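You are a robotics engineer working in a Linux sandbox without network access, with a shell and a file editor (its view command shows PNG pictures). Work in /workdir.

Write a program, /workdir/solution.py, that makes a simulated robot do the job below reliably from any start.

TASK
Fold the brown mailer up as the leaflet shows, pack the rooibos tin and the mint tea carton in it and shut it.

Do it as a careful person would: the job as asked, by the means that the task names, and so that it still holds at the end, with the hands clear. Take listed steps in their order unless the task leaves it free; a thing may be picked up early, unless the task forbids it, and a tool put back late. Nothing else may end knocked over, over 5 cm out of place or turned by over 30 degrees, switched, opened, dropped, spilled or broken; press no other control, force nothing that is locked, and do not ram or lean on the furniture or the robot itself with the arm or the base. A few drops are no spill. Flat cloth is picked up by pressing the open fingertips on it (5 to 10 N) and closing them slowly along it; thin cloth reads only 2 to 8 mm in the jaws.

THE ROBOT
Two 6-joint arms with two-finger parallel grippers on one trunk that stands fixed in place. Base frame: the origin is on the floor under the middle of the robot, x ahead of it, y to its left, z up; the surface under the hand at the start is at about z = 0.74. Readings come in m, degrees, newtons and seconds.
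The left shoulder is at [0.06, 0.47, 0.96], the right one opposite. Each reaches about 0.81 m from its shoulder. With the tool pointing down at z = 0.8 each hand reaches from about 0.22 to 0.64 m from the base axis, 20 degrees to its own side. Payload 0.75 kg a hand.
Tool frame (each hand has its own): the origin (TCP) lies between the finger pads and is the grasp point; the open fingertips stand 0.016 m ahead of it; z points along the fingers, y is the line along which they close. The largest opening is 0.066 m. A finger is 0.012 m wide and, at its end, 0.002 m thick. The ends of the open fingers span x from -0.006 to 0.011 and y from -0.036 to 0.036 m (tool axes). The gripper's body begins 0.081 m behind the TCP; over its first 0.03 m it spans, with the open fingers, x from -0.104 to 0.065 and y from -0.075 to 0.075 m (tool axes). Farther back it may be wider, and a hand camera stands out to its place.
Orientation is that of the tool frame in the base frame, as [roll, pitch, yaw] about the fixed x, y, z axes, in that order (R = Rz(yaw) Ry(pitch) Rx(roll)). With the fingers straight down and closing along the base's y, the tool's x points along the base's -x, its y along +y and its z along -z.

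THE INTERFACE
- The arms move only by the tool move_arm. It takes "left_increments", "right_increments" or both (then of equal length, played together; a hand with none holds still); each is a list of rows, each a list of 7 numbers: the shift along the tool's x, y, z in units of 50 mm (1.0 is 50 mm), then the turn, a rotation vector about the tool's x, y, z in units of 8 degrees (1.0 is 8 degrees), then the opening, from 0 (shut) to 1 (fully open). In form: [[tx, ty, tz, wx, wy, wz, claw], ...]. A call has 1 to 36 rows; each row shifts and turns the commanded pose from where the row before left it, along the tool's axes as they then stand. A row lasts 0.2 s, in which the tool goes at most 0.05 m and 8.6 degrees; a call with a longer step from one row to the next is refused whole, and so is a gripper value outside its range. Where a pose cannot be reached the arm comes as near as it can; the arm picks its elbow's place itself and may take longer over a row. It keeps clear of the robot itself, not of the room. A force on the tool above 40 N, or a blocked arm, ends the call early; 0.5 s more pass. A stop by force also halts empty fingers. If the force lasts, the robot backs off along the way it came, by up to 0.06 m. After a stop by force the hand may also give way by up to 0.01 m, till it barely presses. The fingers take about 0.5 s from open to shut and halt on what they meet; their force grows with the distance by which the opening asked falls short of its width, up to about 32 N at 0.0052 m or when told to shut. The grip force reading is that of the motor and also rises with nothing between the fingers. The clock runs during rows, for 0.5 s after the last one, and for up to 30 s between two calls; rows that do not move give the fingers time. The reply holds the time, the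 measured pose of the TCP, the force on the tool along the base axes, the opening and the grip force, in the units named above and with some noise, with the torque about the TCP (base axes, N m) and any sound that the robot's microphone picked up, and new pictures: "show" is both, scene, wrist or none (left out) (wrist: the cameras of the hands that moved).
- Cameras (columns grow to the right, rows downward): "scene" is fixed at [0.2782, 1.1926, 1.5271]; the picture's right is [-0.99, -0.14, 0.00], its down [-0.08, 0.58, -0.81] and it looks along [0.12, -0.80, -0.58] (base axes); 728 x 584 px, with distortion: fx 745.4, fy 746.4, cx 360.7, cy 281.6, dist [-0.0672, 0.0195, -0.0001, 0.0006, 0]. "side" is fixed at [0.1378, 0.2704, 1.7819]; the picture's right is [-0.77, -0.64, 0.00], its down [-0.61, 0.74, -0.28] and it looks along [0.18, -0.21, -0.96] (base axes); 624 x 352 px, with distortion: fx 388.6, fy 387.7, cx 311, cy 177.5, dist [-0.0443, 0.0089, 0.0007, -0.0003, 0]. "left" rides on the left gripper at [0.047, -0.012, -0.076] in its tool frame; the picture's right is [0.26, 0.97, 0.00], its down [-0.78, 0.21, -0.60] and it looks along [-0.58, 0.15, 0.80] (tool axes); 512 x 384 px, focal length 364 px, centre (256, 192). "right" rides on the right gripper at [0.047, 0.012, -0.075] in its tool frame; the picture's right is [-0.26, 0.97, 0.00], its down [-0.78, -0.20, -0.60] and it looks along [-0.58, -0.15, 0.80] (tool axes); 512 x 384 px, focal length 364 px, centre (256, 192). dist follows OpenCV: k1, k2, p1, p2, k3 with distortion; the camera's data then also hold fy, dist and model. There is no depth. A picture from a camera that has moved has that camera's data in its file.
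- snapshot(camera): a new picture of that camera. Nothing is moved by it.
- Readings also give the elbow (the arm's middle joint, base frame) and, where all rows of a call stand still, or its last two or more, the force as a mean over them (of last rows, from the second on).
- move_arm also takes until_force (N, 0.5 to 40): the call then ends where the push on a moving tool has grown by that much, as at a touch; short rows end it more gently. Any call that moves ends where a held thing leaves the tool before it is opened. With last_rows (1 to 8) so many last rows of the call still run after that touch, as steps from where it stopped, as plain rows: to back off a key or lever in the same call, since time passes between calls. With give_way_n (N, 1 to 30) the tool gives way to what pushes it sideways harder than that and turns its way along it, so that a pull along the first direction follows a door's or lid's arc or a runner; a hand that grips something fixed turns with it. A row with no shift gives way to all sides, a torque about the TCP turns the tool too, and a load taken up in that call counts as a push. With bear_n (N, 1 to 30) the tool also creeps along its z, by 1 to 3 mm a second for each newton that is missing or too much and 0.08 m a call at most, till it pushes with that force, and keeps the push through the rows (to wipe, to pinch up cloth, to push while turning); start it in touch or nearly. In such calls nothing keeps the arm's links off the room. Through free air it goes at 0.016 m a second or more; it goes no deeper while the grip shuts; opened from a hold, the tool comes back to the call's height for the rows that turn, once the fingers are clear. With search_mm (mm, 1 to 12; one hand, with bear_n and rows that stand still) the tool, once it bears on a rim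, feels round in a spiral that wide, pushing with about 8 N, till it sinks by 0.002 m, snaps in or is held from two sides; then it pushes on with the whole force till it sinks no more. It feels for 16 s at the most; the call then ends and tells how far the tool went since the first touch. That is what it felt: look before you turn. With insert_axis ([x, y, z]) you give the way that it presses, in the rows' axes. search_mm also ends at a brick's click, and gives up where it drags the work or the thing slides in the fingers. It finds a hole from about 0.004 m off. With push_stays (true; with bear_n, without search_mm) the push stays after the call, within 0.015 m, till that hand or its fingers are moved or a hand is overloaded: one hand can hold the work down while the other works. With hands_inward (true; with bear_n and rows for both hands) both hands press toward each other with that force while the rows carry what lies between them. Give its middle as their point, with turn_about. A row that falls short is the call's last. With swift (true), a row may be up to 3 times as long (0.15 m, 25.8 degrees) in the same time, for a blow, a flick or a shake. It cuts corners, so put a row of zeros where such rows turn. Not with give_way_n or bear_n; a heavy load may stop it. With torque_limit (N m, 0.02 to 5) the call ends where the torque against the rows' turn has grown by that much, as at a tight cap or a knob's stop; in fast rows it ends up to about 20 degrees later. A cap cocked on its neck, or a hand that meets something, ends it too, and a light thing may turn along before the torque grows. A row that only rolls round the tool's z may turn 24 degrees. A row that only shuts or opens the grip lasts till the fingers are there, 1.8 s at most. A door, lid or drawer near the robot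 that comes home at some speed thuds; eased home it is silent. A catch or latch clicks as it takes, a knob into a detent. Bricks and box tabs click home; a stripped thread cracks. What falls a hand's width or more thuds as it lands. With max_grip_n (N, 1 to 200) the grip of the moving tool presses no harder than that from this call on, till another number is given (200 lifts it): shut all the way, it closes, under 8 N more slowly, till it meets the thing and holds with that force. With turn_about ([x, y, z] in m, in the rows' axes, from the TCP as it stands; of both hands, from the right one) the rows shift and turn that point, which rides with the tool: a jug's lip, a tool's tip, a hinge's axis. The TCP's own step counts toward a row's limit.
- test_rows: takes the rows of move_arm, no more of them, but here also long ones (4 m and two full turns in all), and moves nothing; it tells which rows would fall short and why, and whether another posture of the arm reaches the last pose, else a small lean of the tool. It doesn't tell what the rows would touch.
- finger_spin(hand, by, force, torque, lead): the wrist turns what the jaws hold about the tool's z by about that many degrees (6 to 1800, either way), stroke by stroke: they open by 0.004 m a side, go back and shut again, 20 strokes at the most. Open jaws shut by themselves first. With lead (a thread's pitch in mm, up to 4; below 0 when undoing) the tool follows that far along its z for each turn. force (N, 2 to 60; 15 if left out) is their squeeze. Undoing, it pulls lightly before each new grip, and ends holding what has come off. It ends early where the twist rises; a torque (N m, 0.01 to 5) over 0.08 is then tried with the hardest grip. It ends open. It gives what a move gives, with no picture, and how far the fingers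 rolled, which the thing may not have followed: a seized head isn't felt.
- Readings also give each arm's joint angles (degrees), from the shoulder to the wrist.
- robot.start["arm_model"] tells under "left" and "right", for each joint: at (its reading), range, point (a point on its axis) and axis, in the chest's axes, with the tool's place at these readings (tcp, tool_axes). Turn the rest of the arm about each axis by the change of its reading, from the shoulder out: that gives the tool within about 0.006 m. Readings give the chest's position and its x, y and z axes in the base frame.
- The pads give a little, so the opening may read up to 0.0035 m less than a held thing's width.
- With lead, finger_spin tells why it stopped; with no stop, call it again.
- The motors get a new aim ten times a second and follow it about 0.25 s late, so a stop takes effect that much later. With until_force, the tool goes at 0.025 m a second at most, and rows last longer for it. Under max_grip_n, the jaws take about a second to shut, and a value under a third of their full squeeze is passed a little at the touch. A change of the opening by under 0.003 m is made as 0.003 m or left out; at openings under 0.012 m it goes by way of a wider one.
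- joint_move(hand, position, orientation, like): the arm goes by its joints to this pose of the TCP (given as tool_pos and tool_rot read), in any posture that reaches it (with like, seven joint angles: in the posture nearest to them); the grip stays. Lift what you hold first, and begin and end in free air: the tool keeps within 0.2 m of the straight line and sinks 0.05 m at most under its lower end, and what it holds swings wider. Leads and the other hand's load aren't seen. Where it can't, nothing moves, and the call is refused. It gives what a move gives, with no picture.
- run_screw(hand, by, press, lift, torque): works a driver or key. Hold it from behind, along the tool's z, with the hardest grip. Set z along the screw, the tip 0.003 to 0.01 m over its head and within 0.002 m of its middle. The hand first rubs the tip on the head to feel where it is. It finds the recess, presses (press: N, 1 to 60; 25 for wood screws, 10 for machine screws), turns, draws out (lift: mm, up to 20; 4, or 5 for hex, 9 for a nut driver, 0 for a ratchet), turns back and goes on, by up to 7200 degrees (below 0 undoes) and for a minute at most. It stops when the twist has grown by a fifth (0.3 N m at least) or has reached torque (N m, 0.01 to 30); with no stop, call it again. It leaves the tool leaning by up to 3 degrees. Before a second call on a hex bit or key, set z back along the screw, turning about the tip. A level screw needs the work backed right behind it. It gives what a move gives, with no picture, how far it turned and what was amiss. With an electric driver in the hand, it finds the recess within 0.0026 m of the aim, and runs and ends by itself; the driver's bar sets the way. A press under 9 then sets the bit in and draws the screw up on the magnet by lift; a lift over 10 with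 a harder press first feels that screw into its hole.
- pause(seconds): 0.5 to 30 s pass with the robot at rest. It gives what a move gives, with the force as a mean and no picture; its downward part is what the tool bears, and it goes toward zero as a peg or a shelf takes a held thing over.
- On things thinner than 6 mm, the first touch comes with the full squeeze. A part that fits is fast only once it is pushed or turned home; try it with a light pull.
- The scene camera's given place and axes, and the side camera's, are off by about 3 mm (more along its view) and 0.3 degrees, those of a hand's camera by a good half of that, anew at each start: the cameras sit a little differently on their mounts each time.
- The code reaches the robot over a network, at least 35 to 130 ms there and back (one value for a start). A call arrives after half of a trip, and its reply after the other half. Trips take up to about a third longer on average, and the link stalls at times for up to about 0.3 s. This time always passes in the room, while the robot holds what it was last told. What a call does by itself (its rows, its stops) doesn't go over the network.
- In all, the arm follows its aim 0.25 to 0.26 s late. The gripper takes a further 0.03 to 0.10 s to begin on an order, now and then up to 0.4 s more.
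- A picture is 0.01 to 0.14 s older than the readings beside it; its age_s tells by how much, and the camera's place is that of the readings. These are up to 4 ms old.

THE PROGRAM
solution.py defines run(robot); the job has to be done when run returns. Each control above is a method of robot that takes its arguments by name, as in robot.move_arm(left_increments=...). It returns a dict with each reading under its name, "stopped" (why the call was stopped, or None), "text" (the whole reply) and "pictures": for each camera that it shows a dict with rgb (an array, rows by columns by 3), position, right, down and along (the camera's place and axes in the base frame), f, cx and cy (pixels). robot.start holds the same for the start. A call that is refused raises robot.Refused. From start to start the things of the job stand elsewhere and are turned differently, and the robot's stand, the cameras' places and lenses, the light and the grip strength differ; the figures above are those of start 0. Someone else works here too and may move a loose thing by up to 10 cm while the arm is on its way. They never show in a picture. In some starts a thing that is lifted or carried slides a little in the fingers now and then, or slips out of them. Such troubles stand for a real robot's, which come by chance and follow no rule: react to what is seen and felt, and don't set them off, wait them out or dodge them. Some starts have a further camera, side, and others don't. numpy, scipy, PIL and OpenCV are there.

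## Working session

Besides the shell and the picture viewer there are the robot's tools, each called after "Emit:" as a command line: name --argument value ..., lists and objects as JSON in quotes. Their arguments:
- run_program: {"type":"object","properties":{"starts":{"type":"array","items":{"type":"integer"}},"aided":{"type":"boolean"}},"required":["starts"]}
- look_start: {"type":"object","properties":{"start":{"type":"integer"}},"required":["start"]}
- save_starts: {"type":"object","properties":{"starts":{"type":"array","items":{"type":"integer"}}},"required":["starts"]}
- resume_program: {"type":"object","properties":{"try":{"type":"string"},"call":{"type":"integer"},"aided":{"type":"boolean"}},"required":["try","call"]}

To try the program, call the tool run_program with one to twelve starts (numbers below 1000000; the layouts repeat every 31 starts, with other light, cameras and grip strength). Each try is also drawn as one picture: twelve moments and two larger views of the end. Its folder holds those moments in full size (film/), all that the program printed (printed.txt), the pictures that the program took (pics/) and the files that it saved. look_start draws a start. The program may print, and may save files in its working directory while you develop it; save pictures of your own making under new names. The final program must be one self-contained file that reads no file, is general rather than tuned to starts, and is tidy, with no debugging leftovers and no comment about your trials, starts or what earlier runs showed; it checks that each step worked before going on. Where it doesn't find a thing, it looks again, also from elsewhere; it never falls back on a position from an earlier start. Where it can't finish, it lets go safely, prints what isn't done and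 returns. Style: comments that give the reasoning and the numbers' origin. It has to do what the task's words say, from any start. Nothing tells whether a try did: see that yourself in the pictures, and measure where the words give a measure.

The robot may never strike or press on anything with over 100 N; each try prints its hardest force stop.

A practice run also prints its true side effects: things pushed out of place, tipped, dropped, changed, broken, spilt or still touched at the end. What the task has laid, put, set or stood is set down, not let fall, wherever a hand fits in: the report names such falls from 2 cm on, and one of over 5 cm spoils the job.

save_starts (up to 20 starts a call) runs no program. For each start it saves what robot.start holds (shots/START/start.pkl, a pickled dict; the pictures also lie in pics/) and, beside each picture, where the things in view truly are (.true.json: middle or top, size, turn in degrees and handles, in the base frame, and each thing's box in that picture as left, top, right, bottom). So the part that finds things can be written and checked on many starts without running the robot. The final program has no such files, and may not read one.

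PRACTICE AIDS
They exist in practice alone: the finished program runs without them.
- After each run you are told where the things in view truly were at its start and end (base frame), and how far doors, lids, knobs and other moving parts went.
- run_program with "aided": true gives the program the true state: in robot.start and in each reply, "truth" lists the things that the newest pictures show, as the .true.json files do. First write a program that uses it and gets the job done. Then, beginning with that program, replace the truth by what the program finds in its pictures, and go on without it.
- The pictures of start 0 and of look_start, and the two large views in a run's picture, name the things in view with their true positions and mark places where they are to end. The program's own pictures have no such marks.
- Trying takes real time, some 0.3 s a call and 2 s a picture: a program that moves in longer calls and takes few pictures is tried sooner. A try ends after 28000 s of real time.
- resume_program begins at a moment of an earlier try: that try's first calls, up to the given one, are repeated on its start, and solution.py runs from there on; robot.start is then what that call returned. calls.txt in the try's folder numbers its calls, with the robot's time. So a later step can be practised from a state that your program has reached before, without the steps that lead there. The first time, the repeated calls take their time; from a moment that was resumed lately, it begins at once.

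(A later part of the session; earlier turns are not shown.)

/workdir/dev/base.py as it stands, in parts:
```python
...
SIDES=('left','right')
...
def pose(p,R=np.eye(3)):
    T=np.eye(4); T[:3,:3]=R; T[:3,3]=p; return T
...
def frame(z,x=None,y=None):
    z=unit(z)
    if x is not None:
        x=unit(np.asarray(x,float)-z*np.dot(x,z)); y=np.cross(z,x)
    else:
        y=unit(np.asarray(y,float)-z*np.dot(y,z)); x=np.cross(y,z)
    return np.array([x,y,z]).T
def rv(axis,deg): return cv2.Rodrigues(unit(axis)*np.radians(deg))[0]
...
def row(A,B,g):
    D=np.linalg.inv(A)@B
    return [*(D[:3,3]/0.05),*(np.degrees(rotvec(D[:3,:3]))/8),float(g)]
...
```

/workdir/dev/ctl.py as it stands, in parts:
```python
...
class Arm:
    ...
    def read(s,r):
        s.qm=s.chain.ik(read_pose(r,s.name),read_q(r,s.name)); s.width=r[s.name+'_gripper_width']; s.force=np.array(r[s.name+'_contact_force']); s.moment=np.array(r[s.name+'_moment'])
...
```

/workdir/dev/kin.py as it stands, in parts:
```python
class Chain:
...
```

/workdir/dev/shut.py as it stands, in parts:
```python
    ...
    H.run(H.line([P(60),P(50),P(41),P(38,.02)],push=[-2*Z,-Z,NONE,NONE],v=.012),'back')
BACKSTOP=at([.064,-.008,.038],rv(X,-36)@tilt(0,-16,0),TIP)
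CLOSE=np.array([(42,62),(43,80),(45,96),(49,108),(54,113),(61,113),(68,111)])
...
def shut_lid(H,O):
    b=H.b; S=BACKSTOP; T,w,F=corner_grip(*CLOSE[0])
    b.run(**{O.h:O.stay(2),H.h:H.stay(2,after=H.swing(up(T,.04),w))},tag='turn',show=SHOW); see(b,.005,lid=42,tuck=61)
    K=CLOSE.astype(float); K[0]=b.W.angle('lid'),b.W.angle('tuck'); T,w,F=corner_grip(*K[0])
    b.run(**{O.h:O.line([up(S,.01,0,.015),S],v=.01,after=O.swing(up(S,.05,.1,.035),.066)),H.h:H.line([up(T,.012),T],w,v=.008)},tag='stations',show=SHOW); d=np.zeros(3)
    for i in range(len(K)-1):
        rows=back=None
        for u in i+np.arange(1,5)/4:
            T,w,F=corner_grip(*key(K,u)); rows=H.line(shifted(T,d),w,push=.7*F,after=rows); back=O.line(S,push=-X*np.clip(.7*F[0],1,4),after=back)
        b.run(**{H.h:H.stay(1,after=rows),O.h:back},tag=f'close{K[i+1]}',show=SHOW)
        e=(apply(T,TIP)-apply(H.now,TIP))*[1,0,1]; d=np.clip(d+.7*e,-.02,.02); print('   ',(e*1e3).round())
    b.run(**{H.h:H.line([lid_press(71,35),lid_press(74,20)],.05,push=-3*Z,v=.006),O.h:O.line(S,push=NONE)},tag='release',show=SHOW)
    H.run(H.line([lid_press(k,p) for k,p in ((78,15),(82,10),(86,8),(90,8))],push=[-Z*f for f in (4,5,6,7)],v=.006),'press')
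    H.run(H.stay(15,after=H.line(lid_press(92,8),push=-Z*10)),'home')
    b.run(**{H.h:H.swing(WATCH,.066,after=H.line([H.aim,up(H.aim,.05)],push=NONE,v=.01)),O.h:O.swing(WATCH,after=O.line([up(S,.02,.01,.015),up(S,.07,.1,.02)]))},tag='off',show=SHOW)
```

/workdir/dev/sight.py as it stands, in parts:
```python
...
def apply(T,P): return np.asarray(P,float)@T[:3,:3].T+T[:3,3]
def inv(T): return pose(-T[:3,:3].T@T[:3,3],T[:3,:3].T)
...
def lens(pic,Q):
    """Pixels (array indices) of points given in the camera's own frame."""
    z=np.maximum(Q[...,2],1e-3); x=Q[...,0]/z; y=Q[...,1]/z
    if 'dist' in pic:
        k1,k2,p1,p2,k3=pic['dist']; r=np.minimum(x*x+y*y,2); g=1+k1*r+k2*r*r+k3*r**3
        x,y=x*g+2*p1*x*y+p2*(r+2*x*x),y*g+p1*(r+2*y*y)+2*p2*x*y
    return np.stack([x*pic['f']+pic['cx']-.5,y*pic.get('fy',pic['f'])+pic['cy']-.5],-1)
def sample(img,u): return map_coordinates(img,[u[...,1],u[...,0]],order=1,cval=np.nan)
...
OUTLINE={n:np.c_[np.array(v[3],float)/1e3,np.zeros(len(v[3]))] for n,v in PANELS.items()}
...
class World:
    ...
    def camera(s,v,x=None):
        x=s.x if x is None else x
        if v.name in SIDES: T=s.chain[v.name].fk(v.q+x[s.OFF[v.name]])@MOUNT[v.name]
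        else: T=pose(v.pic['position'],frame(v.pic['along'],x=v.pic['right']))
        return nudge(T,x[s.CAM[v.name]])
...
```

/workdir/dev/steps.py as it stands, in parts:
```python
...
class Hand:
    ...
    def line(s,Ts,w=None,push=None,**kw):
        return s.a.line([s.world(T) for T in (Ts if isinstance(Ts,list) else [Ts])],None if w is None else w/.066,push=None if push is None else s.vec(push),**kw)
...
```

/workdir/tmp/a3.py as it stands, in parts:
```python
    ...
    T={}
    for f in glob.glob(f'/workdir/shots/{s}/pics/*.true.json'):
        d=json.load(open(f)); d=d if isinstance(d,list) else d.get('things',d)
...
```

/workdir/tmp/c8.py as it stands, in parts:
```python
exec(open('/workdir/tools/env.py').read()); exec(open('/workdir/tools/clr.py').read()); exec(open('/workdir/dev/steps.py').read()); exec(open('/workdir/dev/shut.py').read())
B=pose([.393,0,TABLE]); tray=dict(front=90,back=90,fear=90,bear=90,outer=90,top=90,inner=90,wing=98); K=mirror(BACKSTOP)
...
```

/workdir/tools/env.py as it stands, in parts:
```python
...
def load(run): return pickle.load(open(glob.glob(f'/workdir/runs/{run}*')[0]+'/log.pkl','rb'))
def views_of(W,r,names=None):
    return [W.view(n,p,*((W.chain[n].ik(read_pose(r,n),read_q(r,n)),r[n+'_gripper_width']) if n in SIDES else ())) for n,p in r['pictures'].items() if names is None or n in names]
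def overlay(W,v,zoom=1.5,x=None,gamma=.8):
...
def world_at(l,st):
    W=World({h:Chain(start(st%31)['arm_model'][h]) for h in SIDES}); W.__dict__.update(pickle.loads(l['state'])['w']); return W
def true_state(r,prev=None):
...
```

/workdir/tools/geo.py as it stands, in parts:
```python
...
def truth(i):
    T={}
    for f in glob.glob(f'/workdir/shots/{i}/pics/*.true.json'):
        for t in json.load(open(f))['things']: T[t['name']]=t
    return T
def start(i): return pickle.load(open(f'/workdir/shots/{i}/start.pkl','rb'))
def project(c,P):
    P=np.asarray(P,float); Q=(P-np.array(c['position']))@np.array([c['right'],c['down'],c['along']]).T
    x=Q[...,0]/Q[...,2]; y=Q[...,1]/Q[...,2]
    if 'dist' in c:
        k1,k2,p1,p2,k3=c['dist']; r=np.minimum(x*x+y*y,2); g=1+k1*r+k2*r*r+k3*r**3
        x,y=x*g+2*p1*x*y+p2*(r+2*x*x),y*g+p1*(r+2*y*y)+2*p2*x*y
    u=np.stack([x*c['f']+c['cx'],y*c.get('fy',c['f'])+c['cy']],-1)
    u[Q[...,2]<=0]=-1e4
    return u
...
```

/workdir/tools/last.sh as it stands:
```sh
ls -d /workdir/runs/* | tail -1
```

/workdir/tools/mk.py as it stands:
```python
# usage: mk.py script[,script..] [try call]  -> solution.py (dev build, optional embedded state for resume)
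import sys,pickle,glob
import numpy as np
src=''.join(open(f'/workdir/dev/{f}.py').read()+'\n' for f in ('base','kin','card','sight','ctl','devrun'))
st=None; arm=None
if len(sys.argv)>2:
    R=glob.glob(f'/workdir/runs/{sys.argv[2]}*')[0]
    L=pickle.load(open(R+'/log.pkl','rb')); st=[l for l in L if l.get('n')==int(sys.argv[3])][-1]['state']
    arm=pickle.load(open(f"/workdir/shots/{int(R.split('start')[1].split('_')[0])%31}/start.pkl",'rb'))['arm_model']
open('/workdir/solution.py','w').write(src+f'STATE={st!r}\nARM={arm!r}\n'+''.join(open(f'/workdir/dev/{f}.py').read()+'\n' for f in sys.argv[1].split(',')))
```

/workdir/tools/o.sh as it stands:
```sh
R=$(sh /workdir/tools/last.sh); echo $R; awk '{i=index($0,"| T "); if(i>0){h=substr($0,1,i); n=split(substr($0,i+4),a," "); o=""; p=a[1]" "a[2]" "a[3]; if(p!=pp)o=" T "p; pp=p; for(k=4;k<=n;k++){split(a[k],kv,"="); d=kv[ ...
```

View /workdir/tmp/v.png

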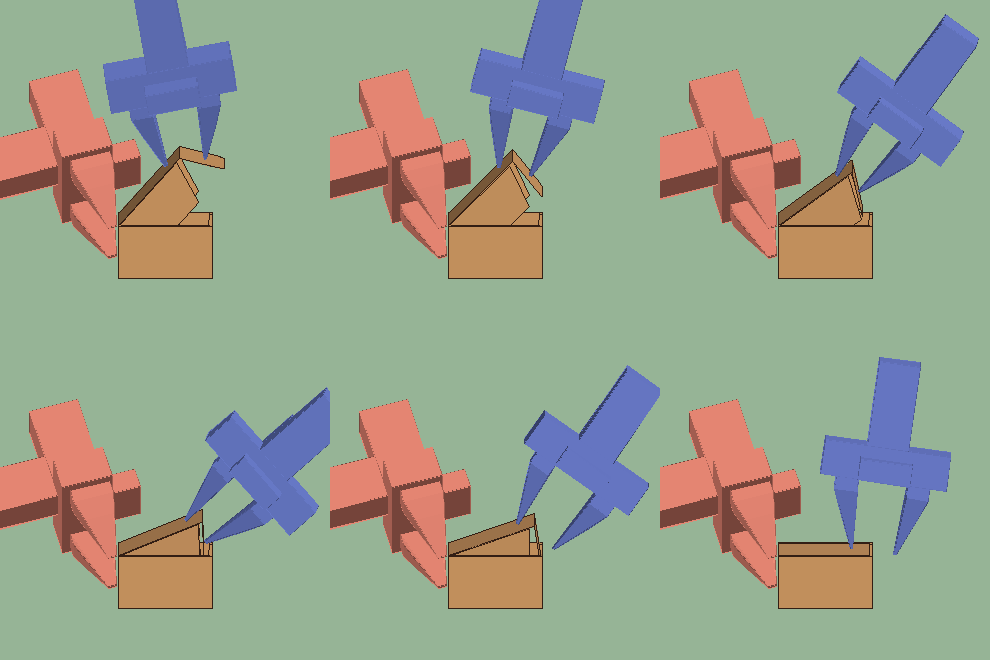

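Emit:
resume_program --try "070_start18" --call 216 --aided true

```text
start 18: the program ran to its end; ended at 686 s after 1 calls; force stops 0; side effects: none; picture: runs/071_start18/film.png
truly, at the start (base frame, m): brown mailer middle [0.304, -0.007, 0.741], turned -88.0 degrees; rooibos tin middle [0.378, 0.31, 0.749], turned -57.0 degrees; brown mailer inside top [0.308, -0.006, 0.743], turned -88.0 degrees; mint tea carton middle [0.396, -0.294, 0.749], turned 32.0 degrees; brown mailer right back ear middle [0.396, -0.123, 0.741], turned to 0.0 degrees (shut 90.0, open 0.0); brown mailer right wall top middle [0.311, -0.171, 0.741], turned to 0.0 degrees (shut 90.0, open 0.0); brown mailer right inner wall middle [0.312, -0.206, 0.741], turned to 0.0 degrees (shut 90.0, open 0.0); brown mailer right outer wall middle [0.31, -0.137, 0.741], turned to -0.0 degrees (shut 90.0, open 0.0); brown mailer right lid wing middle [0.483, -0.11, 0.741], turned to 0.0 degrees (shut 90.0, open 0.0); brown mailer right front ear middle [0.223, -0.13, 0.741], turned to -0.0 degrees (shut 90.0, open 0.0); brown mailer left inner wall middle [0.296, 0.192, 0.741], turned to 0.0 degrees (shut 90.0, open 0.0); brown mailer back wall middle [0.392, -0.003, 0.741], turned to -0.0 degrees (shut 90.0, open 0.0); brown mailer left wall top middle [0.298, 0.158, 0.741], turned to 0.0 degrees (shut 90.0, open 0.0); brown mailer left back ear middle [0.386, 0.117, 0.741], turned to 0.0 degrees (shut 90.0, open 0.0); brown mailer left outer wall middle [0.299, 0.123, 0.741], turned to -0.0 degrees (shut 90.0, open 0.0); brown mailer lid middle [0.479, 0.0, 0.741], turned to -0.0 degrees (shut 90.0, open 0.0)
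truly, at the end (base frame, m): brown mailer middle [0.393, 0.003, 0.741], turned -89.0 degrees; rooibos tin middle [0.397, 0.033, 0.752], turned 0.0 degrees; mint tea carton middle [0.396, -0.037, 0.752], turned -179.0 degrees; brown mailer tuck flap middle [0.346, 0.002, 0.878], turned to 60.0 degrees (shut 90.0, open 0.0); brown mailer lid middle [0.411, 0.003, 0.844], turned to 42.1 degrees (shut 90.0, open 0.0); brown mailer left lid wing middle [0.393, 0.087, 0.829], turned to 98.0 degrees (shut 90.0, open 0.0); brown mailer right lid wing middle [0.395, -0.081, 0.829], turned to 98.2 degrees (shut 90.0, open 0.0); brown mailer left wall top middle [0.392, 0.098, 0.805], turned to 87.4 degrees (shut 90.0, open 0.0); brown mailer front wall middle [0.337, 0.002, 0.773], turned to 89.6 degrees (shut 90.0, open 0.0); brown mailer right wall top middle [0.395, -0.092, 0.804], turned to 90.9 degrees (shut 90.0, open 0.0); brown mailer right outer wall middle [0.395, -0.096, 0.773], turned to 89.6 degrees (shut 90.0, open 0.0); brown mailer left inner wall middle [0.392, 0.094, 0.774], turned to 91.9 degrees (shut 90.0, open 0.0); brown mailer left front ear middle [0.36, 0.097, 0.772], turned to 89.8 degrees (shut 90.0, open 0.0); thick post middle [0.305, -0.548, 0.808], turned -90.0 degrees; thin post middle [0.249, -0.548, 0.8], turned -90.0 degrees; leaflet middle [0.698, 0.113, 0.873], turned -80.0 degrees
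truly, parts that move: brown mailer right back ear turns from 90 (shut) to 0 (open) degrees: 0 at the start, 0 to 0 on the way, 0 at the end; brown mailer right wall top turns from 90 (shut) to 0 (open) degrees: 0 at the start, 0 to 90.9 on the way, 90.9 at the end; brown mailer right inner wall turns from 90 (shut) to 0 (open) degrees: 0 at the start, 0 to 88.4 on the way, 88.4 at the end; brown mailer right outer wall turns from 90 (shut) to 0 (open) degrees: -0 at the start, -0 to 89.6 on the way, 89.6 at the end; brown mailer right lid wing turns from 90 (shut) to 0 (open) degrees: 0 at the start, 0 to 98.4 on the way, 98.2 at the end; brown mailer right front ear turns from 90 (shut) to 0 (open) degrees: -0 at the start, -0 to 89.6 on the way, 89.6 at the end; brown mailer left inner wall turns from 90 (shut) to 0 (open) degrees: 0 at the start, 0 to 91.9 on the way, 91.9 at the end; brown mailer back wall turns from 90 (shut) to 0 (open) degrees: -0 at the start, -0 to 91.2 on the way, 91.2 at the end
```

```bash
cd /workdir && sh tools/o.sh 30 220; tail -5 runs/071_start18/calls.txt
```

```text
/workdir/runs/071_start18
#217 turn l -19 9 191 e 3 -1 -2 F -6 6 -1 w45 | #217 turn r -1 -250 119 e -1 0 -1 F -1 -1 4 w66 | T 393 3 1 fearL=90 front=90 innerL=92 lid=42 outerR=90 topL=87 topR=91 tuck=60 wingL=98 wingR=98
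    look [(171, 257), (68, 115)] [390.7   2.1   1.1]
    est front=90 back=90 lid=43 tuck=59 fearL=90 bearL=90 wingL=99 outerL=90 topL=90 innerL=90 fearR=90 bearR=90 wingR=94 outerR=90 topR=89 innerR=89
EXC Failed('right hand cannot reach [0.477 0.003 0.8  ] [37. 69. 32. 40. 75. 22.]') ['job:768', 'shut_lid:754', 'line:500', 'line:362']
213 667.5 s move_arm
214 671.4 s move_arm
215 678.6 s move_arm
216 681.1 s move_arm
217 685.6 s move_arm
```

```bash
cd /workdir && sed -i 's/BACKSTOP=at(\[.064,-.008,.038\],rv(X,-36)@tilt(0,-16,0),TIP)/BACKSTOP=at([.064,0,.038],rv(X,-40)@tilt(0,-15,0),TIP)/; s/O.line(\[up(S,.01,0,.015),S\],v=.01,after=O.swing(up(S,.05,.1,.035),.066))/O.line([up(S,0,.01,.012),S],v=.01,after=O.swing(up(S,.03,.12,.025),.066))/; s/O.line(\[up(S,.02,.01,.015),up(S,.07,.1,.02)\])/O.line([up(S,0,.01,.012),up(S,.03,.12,.025)])/' dev/shut.py && python3 tools/mk.py steps,shut,e31 070 216 && python3 tools/dry.py 070 216 | head -6; sh tools/o.sh 1 >/dev/null
```

```text
turn l 19 q 49 39 58 19 79 -43 |q5| 76 jump 5 tuck 0
turn r 2 q 22 14 117 36 45 -89 |q5| 45 jump 0 lid* 105
    est front=90 back=90 lid=42 tuck=61 fearL=90 bearL=90 wingL=99 outerL=90 topL=90 innerL=90 fearR=90 bearR=90 wingR=98 outerR=90 topR=89 innerR=89
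stations l 6 q 49 41 62 19 74 -45 |q5| 74 jump 1 lid 0
stations r 30 q 36 60 54 49 64 12 |q5| 45 jump 6 back 0
close[43. 80.] l 5 q 54 37 69 6 64 -39 |q5| 64 jump 4 lid 0
```

Emit:
resume_program --try "070_start18" --call 216 --aided true

```text
start 18: the program ran to its end; ended at 716 s after 12 calls; force stops 0; side effects: none; picture: runs/072_start18/film.png
truly, at the start (base frame, m): brown mailer middle [0.304, -0.007, 0.741], turned -88.0 degrees; rooibos tin middle [0.378, 0.31, 0.749], turned -57.0 degrees; brown mailer inside top [0.308, -0.006, 0.743], turned -88.0 degrees; mint tea carton middle [0.396, -0.294, 0.749], turned 32.0 degrees; brown mailer right back ear middle [0.396, -0.123, 0.741], turned to 0.0 degrees (shut 90.0, open 0.0); brown mailer right wall top middle [0.311, -0.171, 0.741], turned to 0.0 degrees (shut 90.0, open 0.0); brown mailer right inner wall middle [0.312, -0.206, 0.741], turned to 0.0 degrees (shut 90.0, open 0.0); brown mailer right outer wall middle [0.31, -0.137, 0.741], turned to -0.0 degrees (shut 90.0, open 0.0); brown mailer right lid wing middle [0.483, -0.11, 0.741], turned to 0.0 degrees (shut 90.0, open 0.0); brown mailer right front ear middle [0.223, -0.13, 0.741], turned to -0.0 degrees (shut 90.0, open 0.0); brown mailer left inner wall middle [0.296, 0.192, 0.741], turned to 0.0 degrees (shut 90.0, open 0.0); brown mailer back wall middle [0.392, -0.003, 0.741], turned to -0.0 degrees (shut 90.0, open 0.0); brown mailer left wall top middle [0.298, 0.158, 0.741], turned to 0.0 degrees (shut 90.0, open 0.0); brown mailer left back ear middle [0.386, 0.117, 0.741], turned to 0.0 degrees (shut 90.0, open 0.0); brown mailer left outer wall middle [0.299, 0.123, 0.741], turned to -0.0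 degrees (shut 90.0, open 0.0); brown mailer lid middle [0.479, 0.0, 0.741], turned to -0.0 degrees (shut 90.0, open 0.0)
truly, at the end (base frame, m): brown mailer middle [0.383, 0.002, 0.741], turned -87.0 degrees; rooibos tin middle [0.386, 0.032, 0.752], turned 2.0 degrees; brown mailer left wall top middle [0.379, 0.097, 0.805], turned to 87.4 degrees (shut 90.0, open 0.0); brown mailer right wall top middle [0.388, -0.094, 0.804], turned to 90.8 degrees (shut 90.0, open 0.0); brown mailer left outer wall middle [0.379, 0.1, 0.773], turned to 89.6 degrees (shut 90.0, open 0.0); brown mailer right outer wall middle [0.388, -0.097, 0.773], turned to 89.6 degrees (shut 90.0, open 0.0); brown mailer left inner wall middle [0.379, 0.093, 0.774], turned to 91.9 degrees (shut 90.0, open 0.0); brown mailer right inner wall middle [0.388, -0.09, 0.773], turned to 88.5 degrees (shut 90.0, open 0.0); brown mailer left lid wing middle [0.381, 0.085, 0.779], turned to 97.9 degrees (shut 90.0, open 0.0); brown mailer right lid wing middle [0.389, -0.082, 0.779], turned to 98.1 degrees (shut 90.0, open 0.0); brown mailer lid middle [0.384, 0.002, 0.802], turned to 91.5 degrees (shut 90.0, open 0.0); brown mailer back wall middle [0.439, 0.004, 0.773], turned to 90.9 degrees (shut 90.0, open 0.0); brown mailer front wall middle [0.327, -0.001, 0.773], turned to 89.4 degrees (shut 90.0, open 0.0); thick post middle [0.305, -0.548, 0.808], turned -90.0 degrees; leaflet middle [0.698, 0.113, 0.873], turned -80.0 degrees; thin post middle [0.249, -0.548, 0.8], turned -90.0 degrees
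truly, parts that move: brown mailer right back ear turns from 90 (shut) to 0 (open) degrees: 0 at the start, 0 to 0 on the way, 0 at the end; brown mailer right wall top turns from 90 (shut) to 0 (open) degrees: 0 at the start, 0 to 90.9 on the way, 90.8 at the end; brown mailer right inner wall turns from 90 (shut) to 0 (open) degrees: 0 at the start, 0 to 88.5 on the way, 88.5 at the end; brown mailer right outer wall turns from 90 (shut) to 0 (open) degrees: -0 at the start, -0 to 89.6 on the way, 89.6 at the end; brown mailer right lid wing turns from 90 (shut) to 0 (open) degrees: 0 at the start, 0 to 98.4 on the way, 98.1 at the end; brown mailer right front ear turns from 90 (shut) to 0 (open) degrees: -0 at the start, -0 to 89.6 on the way, 89.5 at the end; brown mailer left inner wall turns from 90 (shut) to 0 (open) degrees: 0 at the start, 0 to 91.9 on the way, 91.9 at the end; brown mailer back wall turns from 90 (shut) to 0 (open) degrees: -0 at the start, -0 to 91.2 on the way, 90.9 at the end
```

```bash
cd /workdir && sh tools/o.sh 30 220
```

```text
/workdir/runs/072_start18
#217 turn l -19 9 191 e 3 0 -1 F -10 11 -3 w45 | #217 turn r -1 -250 118 e -1 0 -2 F -3 -2 3 w66 | T 393 3 1 fearL=90 front=90 innerL=92 lid=42 outerR=90 topL=87 topR=91 tuck=60 wingL=98 wingR=98
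    look [(175, 263), (71, 115)] [390.9   2.2   1.1]
    est front=90 back=90 lid=43 tuck=59 fearL=90 bearL=90 wingL=99 outerL=90 topL=90 innerL=90 fearR=90 bearR=90 wingR=93 outerR=90 topR=89 innerR=89
#218 stations l -21 9 150 e 1 0 -2 F 0 -1 3 w45 | #218 stations r 74 -10 49 e 3 0 0 F 17 12 -6 w66 | T 394 3 1 back=91 lid=44 outerL=90
#219 close[43. 80.] l -24 7 147 e 0 -1 1 F 7 -12 1 w41 | #219 close[43. 80.] r 72 -9 50 e 1 1 0 F 17 10 -6 w66 | T 395 2 0 tuck=72
    [-1.  0. -1.]
#220 close[45. 96.] l -28 6 141 e 1 -1 1 F 3 -8 0 w36 | #220 close[45. 96.] r 73 -10 50 e 1 0 1 F 10 6 -5 w66 | lid=47 tuck=91
    [-0.  0. -0.]
#221 close[ 49. 108.] l -33 5 132 e 0 -1 1 F 2 -11 1 w33 | #221 close[ 49. 108.] r 73 -10 51 e 1 0 2 F 14 7 -6 w66 | lid=52 tuck=103
    [ 0.  0. -0.]
#222 close[ 54. 113.] l -39 5 119 e -1 -1 -2 F -4 -1 6 w30 | #222 close[ 54. 113.] r 73 -10 52 e 1 0 2 F 14 7 -4 w66 | T 396 2 0 lid=58 tuck=108
    [2. 0. 3.]
#223 close[ 61. 113.] l -44 6 110 e -1 0 -2 F -3 -2 6 w30 | #223 close[ 61. 113.] r 73 -10 52 e 2 0 3 F 12 6 -4 w66 | T 396 3 0 lid=64
    [-0.  0.  1.]
#224 close[ 68. 111.] l -48 7 97 e 1 0 -3 F -3 -1 4 w30 | #224 close[ 68. 111.] r 73 -10 53 e 2 0 3 F 12 6 -5 w66 | innerR=88 lid=70
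    [-1. -0.  1.]
#225 release l -56 -3 97 e 3 0 -1 F -4 11 5 w50 | #225 release r 75 -9 56 e 4 1 7 F -1 -1 -4 w66 | T back=90 fearR=90 front=89 tuck=102
#226 press l -59 0 74 e 1 3 -4 F -4 5 12 w50 | T back=91 fearR=90 front=89 lid=92 tuck=88
#227 home l -59 -1 75 e 2 2 -1 F -3 5 16 w50 |
#228 off l 1 250 119 e 1 0 -1 F 9 -4 -4 w66 | #228 off r 2 -251 120 e 2 -1 0 F 8 2 -4 w66 | T back=91 front=89 innerL=92
    look [(185, 334), (180, 379)] [381.7   1.1   2.8]
    est front=90 back=90 lid=93 tuck=90 fearL=90 bearL=90 wingL=100 outerL=90 topL=90 innerL=90 fearR=90 bearR=90 wingR=93 outerR=90 topR=89 innerR=89
```

View /workdir/runs/072_start18/film.png

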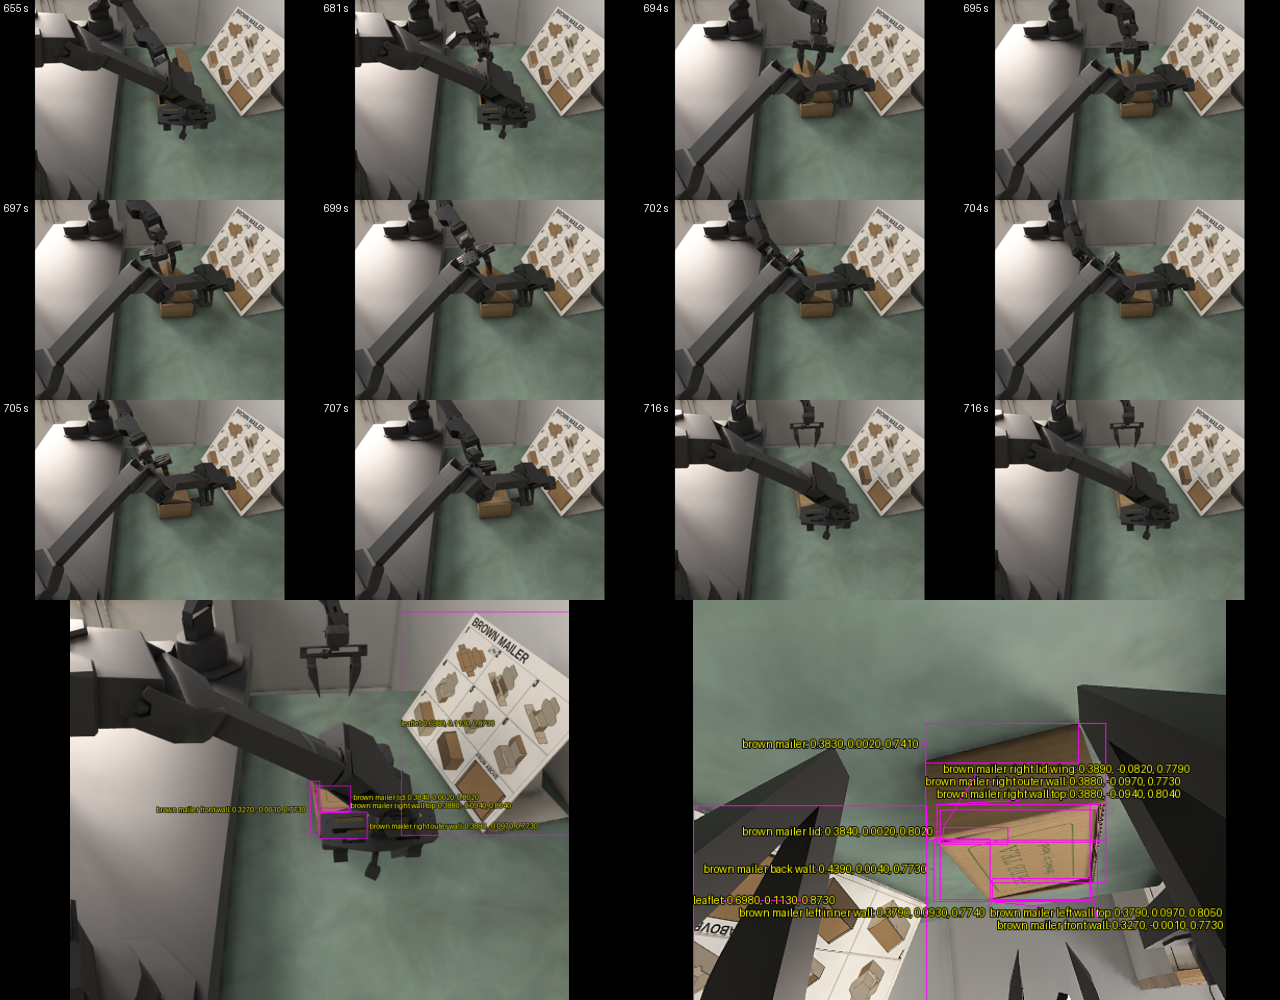

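```bash
cd /workdir
mkdir -p keep && cp dev/steps.py keep/steps_072.py && cp dev/shut.py keep/shut_072.py && cp dev/ctl.py keep/ctl_072.py && cp dev/sight.py keep/sight_072.py; python3 tools/pics.py 222:l,224:l,225:l,226:l,228:l,228:s 3 .7
```

```text
(no output)
```

View /workdir/tmp/v.png

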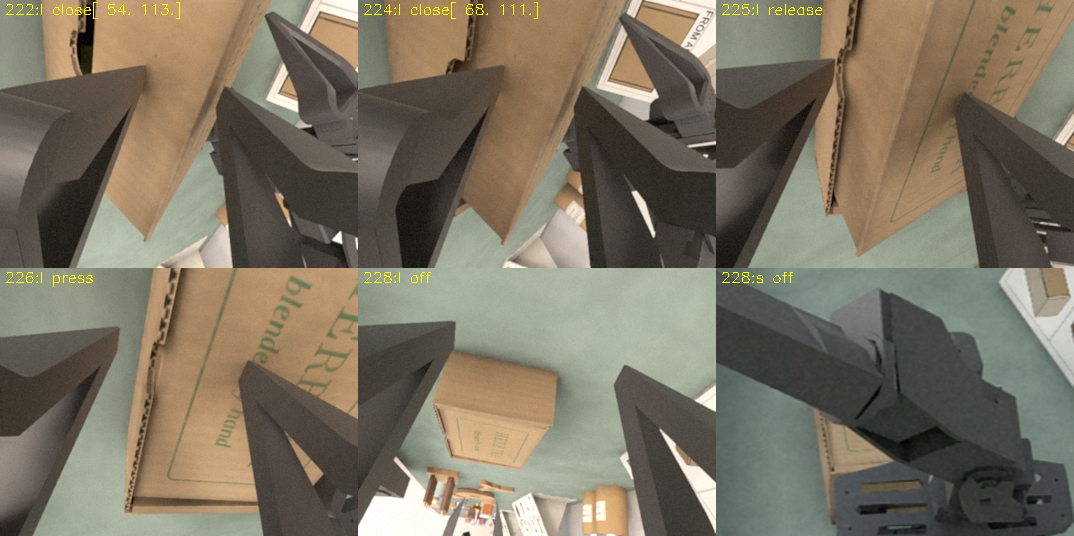

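```bash
cd /workdir && cat tools/geo.py && cat > tmp/i1.py <<'E'
exec(open('/workdir/tools/env.py').read())
import json
rows=[]
print(set(round(t['centre'][2],3) for s in range(31) for f in glob.glob(f'/workdir/shots/{s}/pics/*.true.json') for t in (lambda j:j if isinstance(j,list) else j['things'])(json.load(open(f))) if t['name'] in('rooibos tin','mint tea carton') ))
ims=[]
for s in range(0,31,2):
    r=start(s); T=truth(s); row=[]
    for it in ('rooibos tin','mint tea carton'):
        for cam in ('scene','side'):
            p=r['pictures'][cam]
            if it not in T: row.append(np.zeros((80,120,3),np.uint8)); continue
            C=pose(p['position'],frame(p['along'],x=p['right'])); u=lens(p,apply(inv(C),T[it]['centre']))
            row.append(cv2.resize(cv2.getRectSubPix(np.ascontiguousarray(p['rgb'][...,::-1]),(72,48),(float(u[0]),float(u[1]))),(120,80),interpolation=cv2.INTER_CUBIC))
    im=np.hstack(row); cv2.putText(im,str(s),(2,12),0,.45,(0,255,255),1); ims.append(im)
cv2.imwrite('/workdir/tmp/v.png',np.hstack([np.vstack(ims[:8]),np.vstack(ims[8:])]))
E
python3 tmp/i1.py
```

```text
import json,glob,pickle,numpy as np,cv2
def truth(i):
    T={}
    for f in glob.glob(f'/workdir/shots/{i}/pics/*.true.json'):
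        for t in json.load(open(f))['things']: T[t['name']]=t
    return T
def start(i): return pickle.load(open(f'/workdir/shots/{i}/start.pkl','rb'))
def project(c,P):
    P=np.asarray(P,float); Q=(P-np.array(c['position']))@np.array([c['right'],c['down'],c['along']]).T
    x=Q[...,0]/Q[...,2]; y=Q[...,1]/Q[...,2]
    if 'dist' in c:
        k1,k2,p1,p2,k3=c['dist']; r=np.minimum(x*x+y*y,2); g=1+k1*r+k2*r*r+k3*r**3
        x,y=x*g+2*p1*x*y+p2*(r+2*x*x),y*g+p1*(r+2*y*y)+2*p2*x*y
    u=np.stack([x*c['f']+c['cx'],y*c.get('fy',c['f'])+c['cy']],-1)
    u[Q[...,2]<=0]=-1e4
    return u
def rect(c,x0,x1,y0,y1,res,z=0.743,pose=(0,0,0)):
    X,Y=np.meshgrid(np.arange(x1,x0,-res),np.arange(y1,y0,-res),indexing='ij')
    a=pose[2]
    P=np.stack([pose[0]+X*np.cos(a)-Y*np.sin(a),pose[1]+X*np.sin(a)+Y*np.cos(a),X*0+z],-1)
    u=project(c,P).astype(np.float32)-0.5
    return cv2.remap(c['rgb'][...,::-1].copy(),u[...,0],u[...,1],cv2.INTER_CUBIC)
{0.749}
```

View /workdir/tmp/v.png

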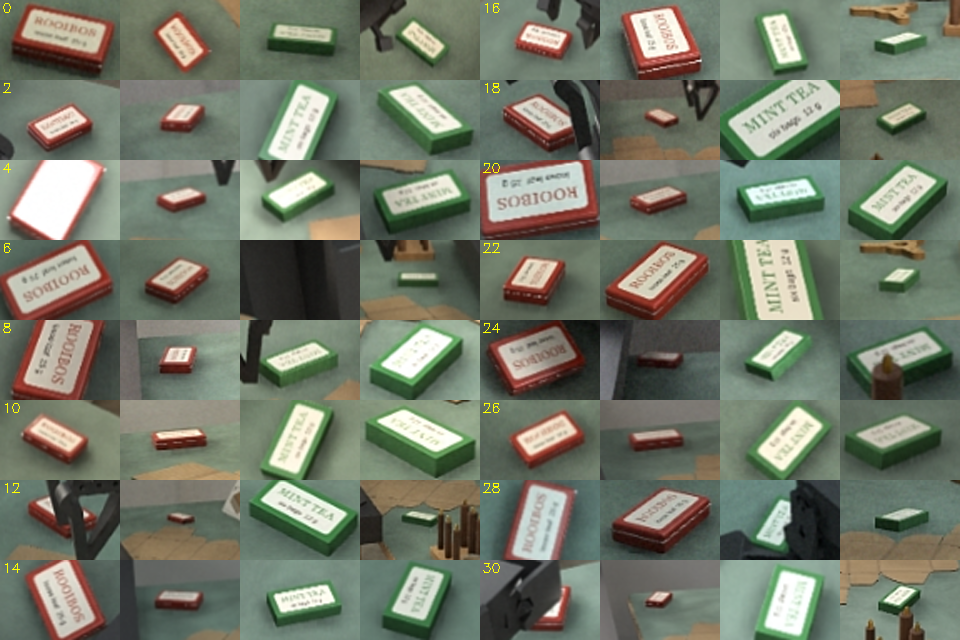

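```bash
cd /workdir && cat > tmp/i2.py <<'E'
exec(open('/workdir/tools/env.py').read())
S={'rooibos tin':(.08,.05),'mint tea carton':(.086,.046)}
pts={k:[] for k in ('rooibos tin','mint tea carton','label','table','card')}
def ring(L,W,m,z):
    t=np.linspace(-1,1,9); return np.array([(a*(L/2-m),k*(W/2-m),z) for a in t for k in(1,-1)]+[(k*(L/2-m),a*(W/2-m),z) for a in t for k in(1,-1)])
for s in range(31):
    r=start(s); T=truth(s); W=World({h:Chain(r['arm_model'][h]) for h in SIDES})
    for v in views_of(W,r,('scene','side')):
        if v.name not in W.tint: print('no tint',s,v.name); continue
        I=inv(W.camera(v))
        for it,(L,w) in S.items():
            if it not in T: print('missing',s,it); continue
            P=pose(T[it]['centre'],rv(Z,T[it]['yaw'])); 
            for k,p in ((it,np.vstack([ring(L,w,.002,.009),ring(L,w,0,0)])),('label',ring(L,w,.012,.009)),('table',ring(L,w,-.03,-.009))):
                u=lens(v.pic,apply(I@P,p)); c=np.c_[sample(v.soft[...,0],u)-W.tint[v.name][0],sample(v.soft[...,1],u)-W.tint[v.name][1],sample(v.light,u)]; pts[k].append(c[np.isfinite(c).all(1)])
im=np.full((600,800,3),255,np.uint8)
for k,col in zip(pts,((0,0,255),(0,160,0),(200,120,0),(0,0,0))):
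    for r_,b_,l in np.vstack(pts[k]): cv2.circle(im,(int(330+r_*200),int(200-b_*300)),1,col,-1)
for a in np.arange(-1.5,2.4,.5): cv2.putText(im,f'{a:.1f}',(int(320+a*200),590),0,.4,0); cv2.line(im,(int(330+a*200),0),(int(330+a*200),580),(200,200,200))
for a in np.arange(-1.2,.7,.2): cv2.putText(im,f'{a:.1f}',(0,int(200-a*300)),0,.4,0); cv2.line(im,(30,int(200-a*300)),(800,int(200-a*300)),(220,220,220))
cv2.imwrite('/workdir/tmp/v.png',im)
print({k:T[k] for k in S}); print(T.keys())
E
python3 tmp/i2.py
```

```text
{'rooibos tin': {'name': 'rooibos tin', 'centre': [0.321, 0.265, 0.749], 'size': [0.08, 0.05, 0.018], 'yaw': 64.0, 'tilt': 0, 'foot_top_z': [0.74, 0.758], 'box': [503, 32, 512, 53]}, 'mint tea carton': {'name': 'mint tea carton', 'centre': [0.473, -0.399, 0.749], 'size': [0.086, 0.046, 0.018], 'yaw': -134.0, 'tilt': 0, 'foot_top_z': [0.74, 0.758]}}
dict_keys(['brown mailer', 'rooibos tin', 'brown mailer inside', 'mint tea carton', 'brown mailer left front ear', 'brown mailer left wall top', 'brown mailer left outer wall', 'brown mailer left inner wall', 'brown mailer left back ear', 'brown mailer front wall', 'brown mailer back wall', 'brown mailer left lid wing', 'brown mailer right outer wall', 'brown mailer right wall top', 'brown mailer right front ear', 'brown mailer right inner wall'])
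```

View /workdir/tmp/v.png

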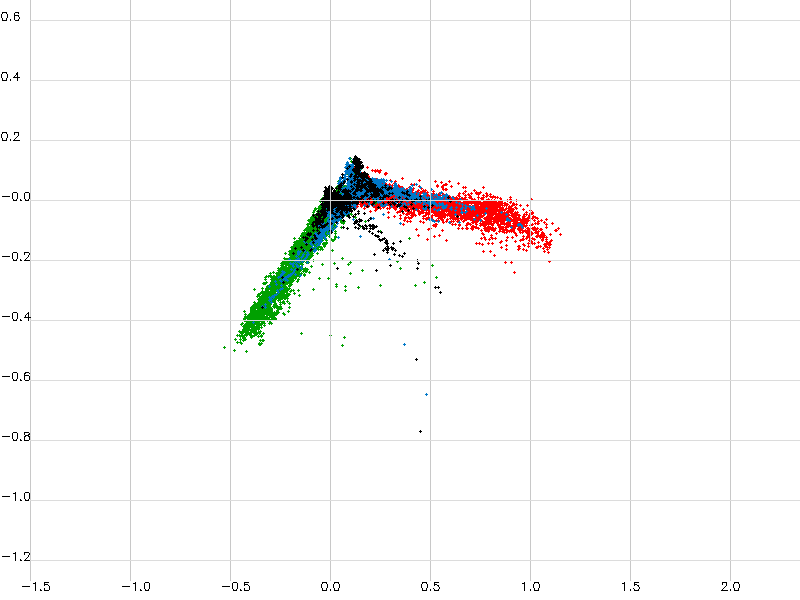

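```bash
cd /workdir && cat > tmp/i3.py <<'E'
exec(open('/workdir/tools/env.py').read())
ims=[]
for s in range(31):
    T=truth(s); im=np.full((150,300,3),255,np.uint8); px=lambda p:np.int32(np.c_[(.75-p[:,1])*200,(.85-p[:,0])*200]*8)
    def box(t): 
        a,b=t['size'][0]/2,t['size'][1]/2; return np.array([(a,b,0),(a,-b,0),(-a,-b,0),(-a,b,0)])@rv(Z,t['yaw']).T+t['centre']
    m=T['brown mailer']; B=pose(m['centre'],rv(Z,m['yaw']+90))
    for p in OUTLINE.values(): cv2.fillPoly(im,[px(apply(B,p))],(130,180,220),8,3)
    near=[]
    for n,t in T.items():
        if n.startswith('brown') or 'size' not in t: continue
        top=t.get('foot_top_z',[0,t['centre'][2]+t['size'][2]/2])[1]-.74
        col=(0,0,220) if n=='rooibos tin' else (0,160,0) if 'mint' in n else (200,200,200) if n=='leaflet' else (int(255-min(top/.2,1)*255),)*3
        cv2.fillPoly(im,[px(box(t))],col,8,3); cv2.polylines(im,[px(box(t))],True,(0,0,0),1,8,3)
        if n not in('rooibos tin','mint tea carton','leaflet'):
            d=min(-cv2.pointPolygonTest(np.float32(box(t)[:,:2]),tuple(T[k]['centre'][:2]),True) for k in('rooibos tin','mint tea carton'))
            near.append((round(d,3),round(top,2),round(abs(box(t)[:,1]).min(),2),n))
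    cv2.line(im,(0,int((.85-.178)*200)),(300,int((.85-.178)*200)),(0,0,0)); cv2.putText(im,str(s),(2,12),0,.45,0,1); ims.append(cv2.copyMakeBorder(im,0,1,0,1,0))
    tall=[x for x in near if x[1]>.06]
    print(s,'item:',sorted(tall)[:1],'area:',sorted(tall,key=lambda x:x[2])[:1])
ims.append(ims[0]*0); cv2.imwrite('/workdir/tmp/v.png',np.vstack([np.hstack(ims[i:i+4]) for i in range(0,32,4)]))
E
python3 tmp/i3.py | sed 's/np.float64//g'
```

```text
0 item: [] area: []
1 item: [] area: []
2 item: [] area: []
3 item: [] area: []
4 item: [] area: []
5 item: [] area: []
6 item: [] area: []
7 item: [] area: []
8 item: [] area: []
9 item: [] area: []
10 item: [] area: []
11 item: [] area: []
12 item: [(0.218, 0.13, (0.64), 'thick post')] area: [(0.218, 0.13, (0.64), 'thick post')]
13 item: [] area: []
14 item: [] area: []
15 item: [] area: []
16 item: [(0.127, 0.13, (0.59), 'thick post')] area: [(0.127, 0.13, (0.59), 'thick post')]
17 item: [] area: []
18 item: [] area: []
19 item: [(0.234, 0.13, (0.64), 'thick post')] area: [(0.234, 0.13, (0.64), 'thick post')]
20 item: [] area: []
21 item: [] area: []
22 item: [(0.162, 0.13, (0.54), 'thick post')] area: [(0.162, 0.13, (0.54), 'thick post')]
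23 item: [] area: []
24 item: [] area: []
25 item: [] area: []
26 item: [] area: []
27 item: [] area: []
28 item: [] area: []
29 item: [] area: []
30 item: [] area: []
```

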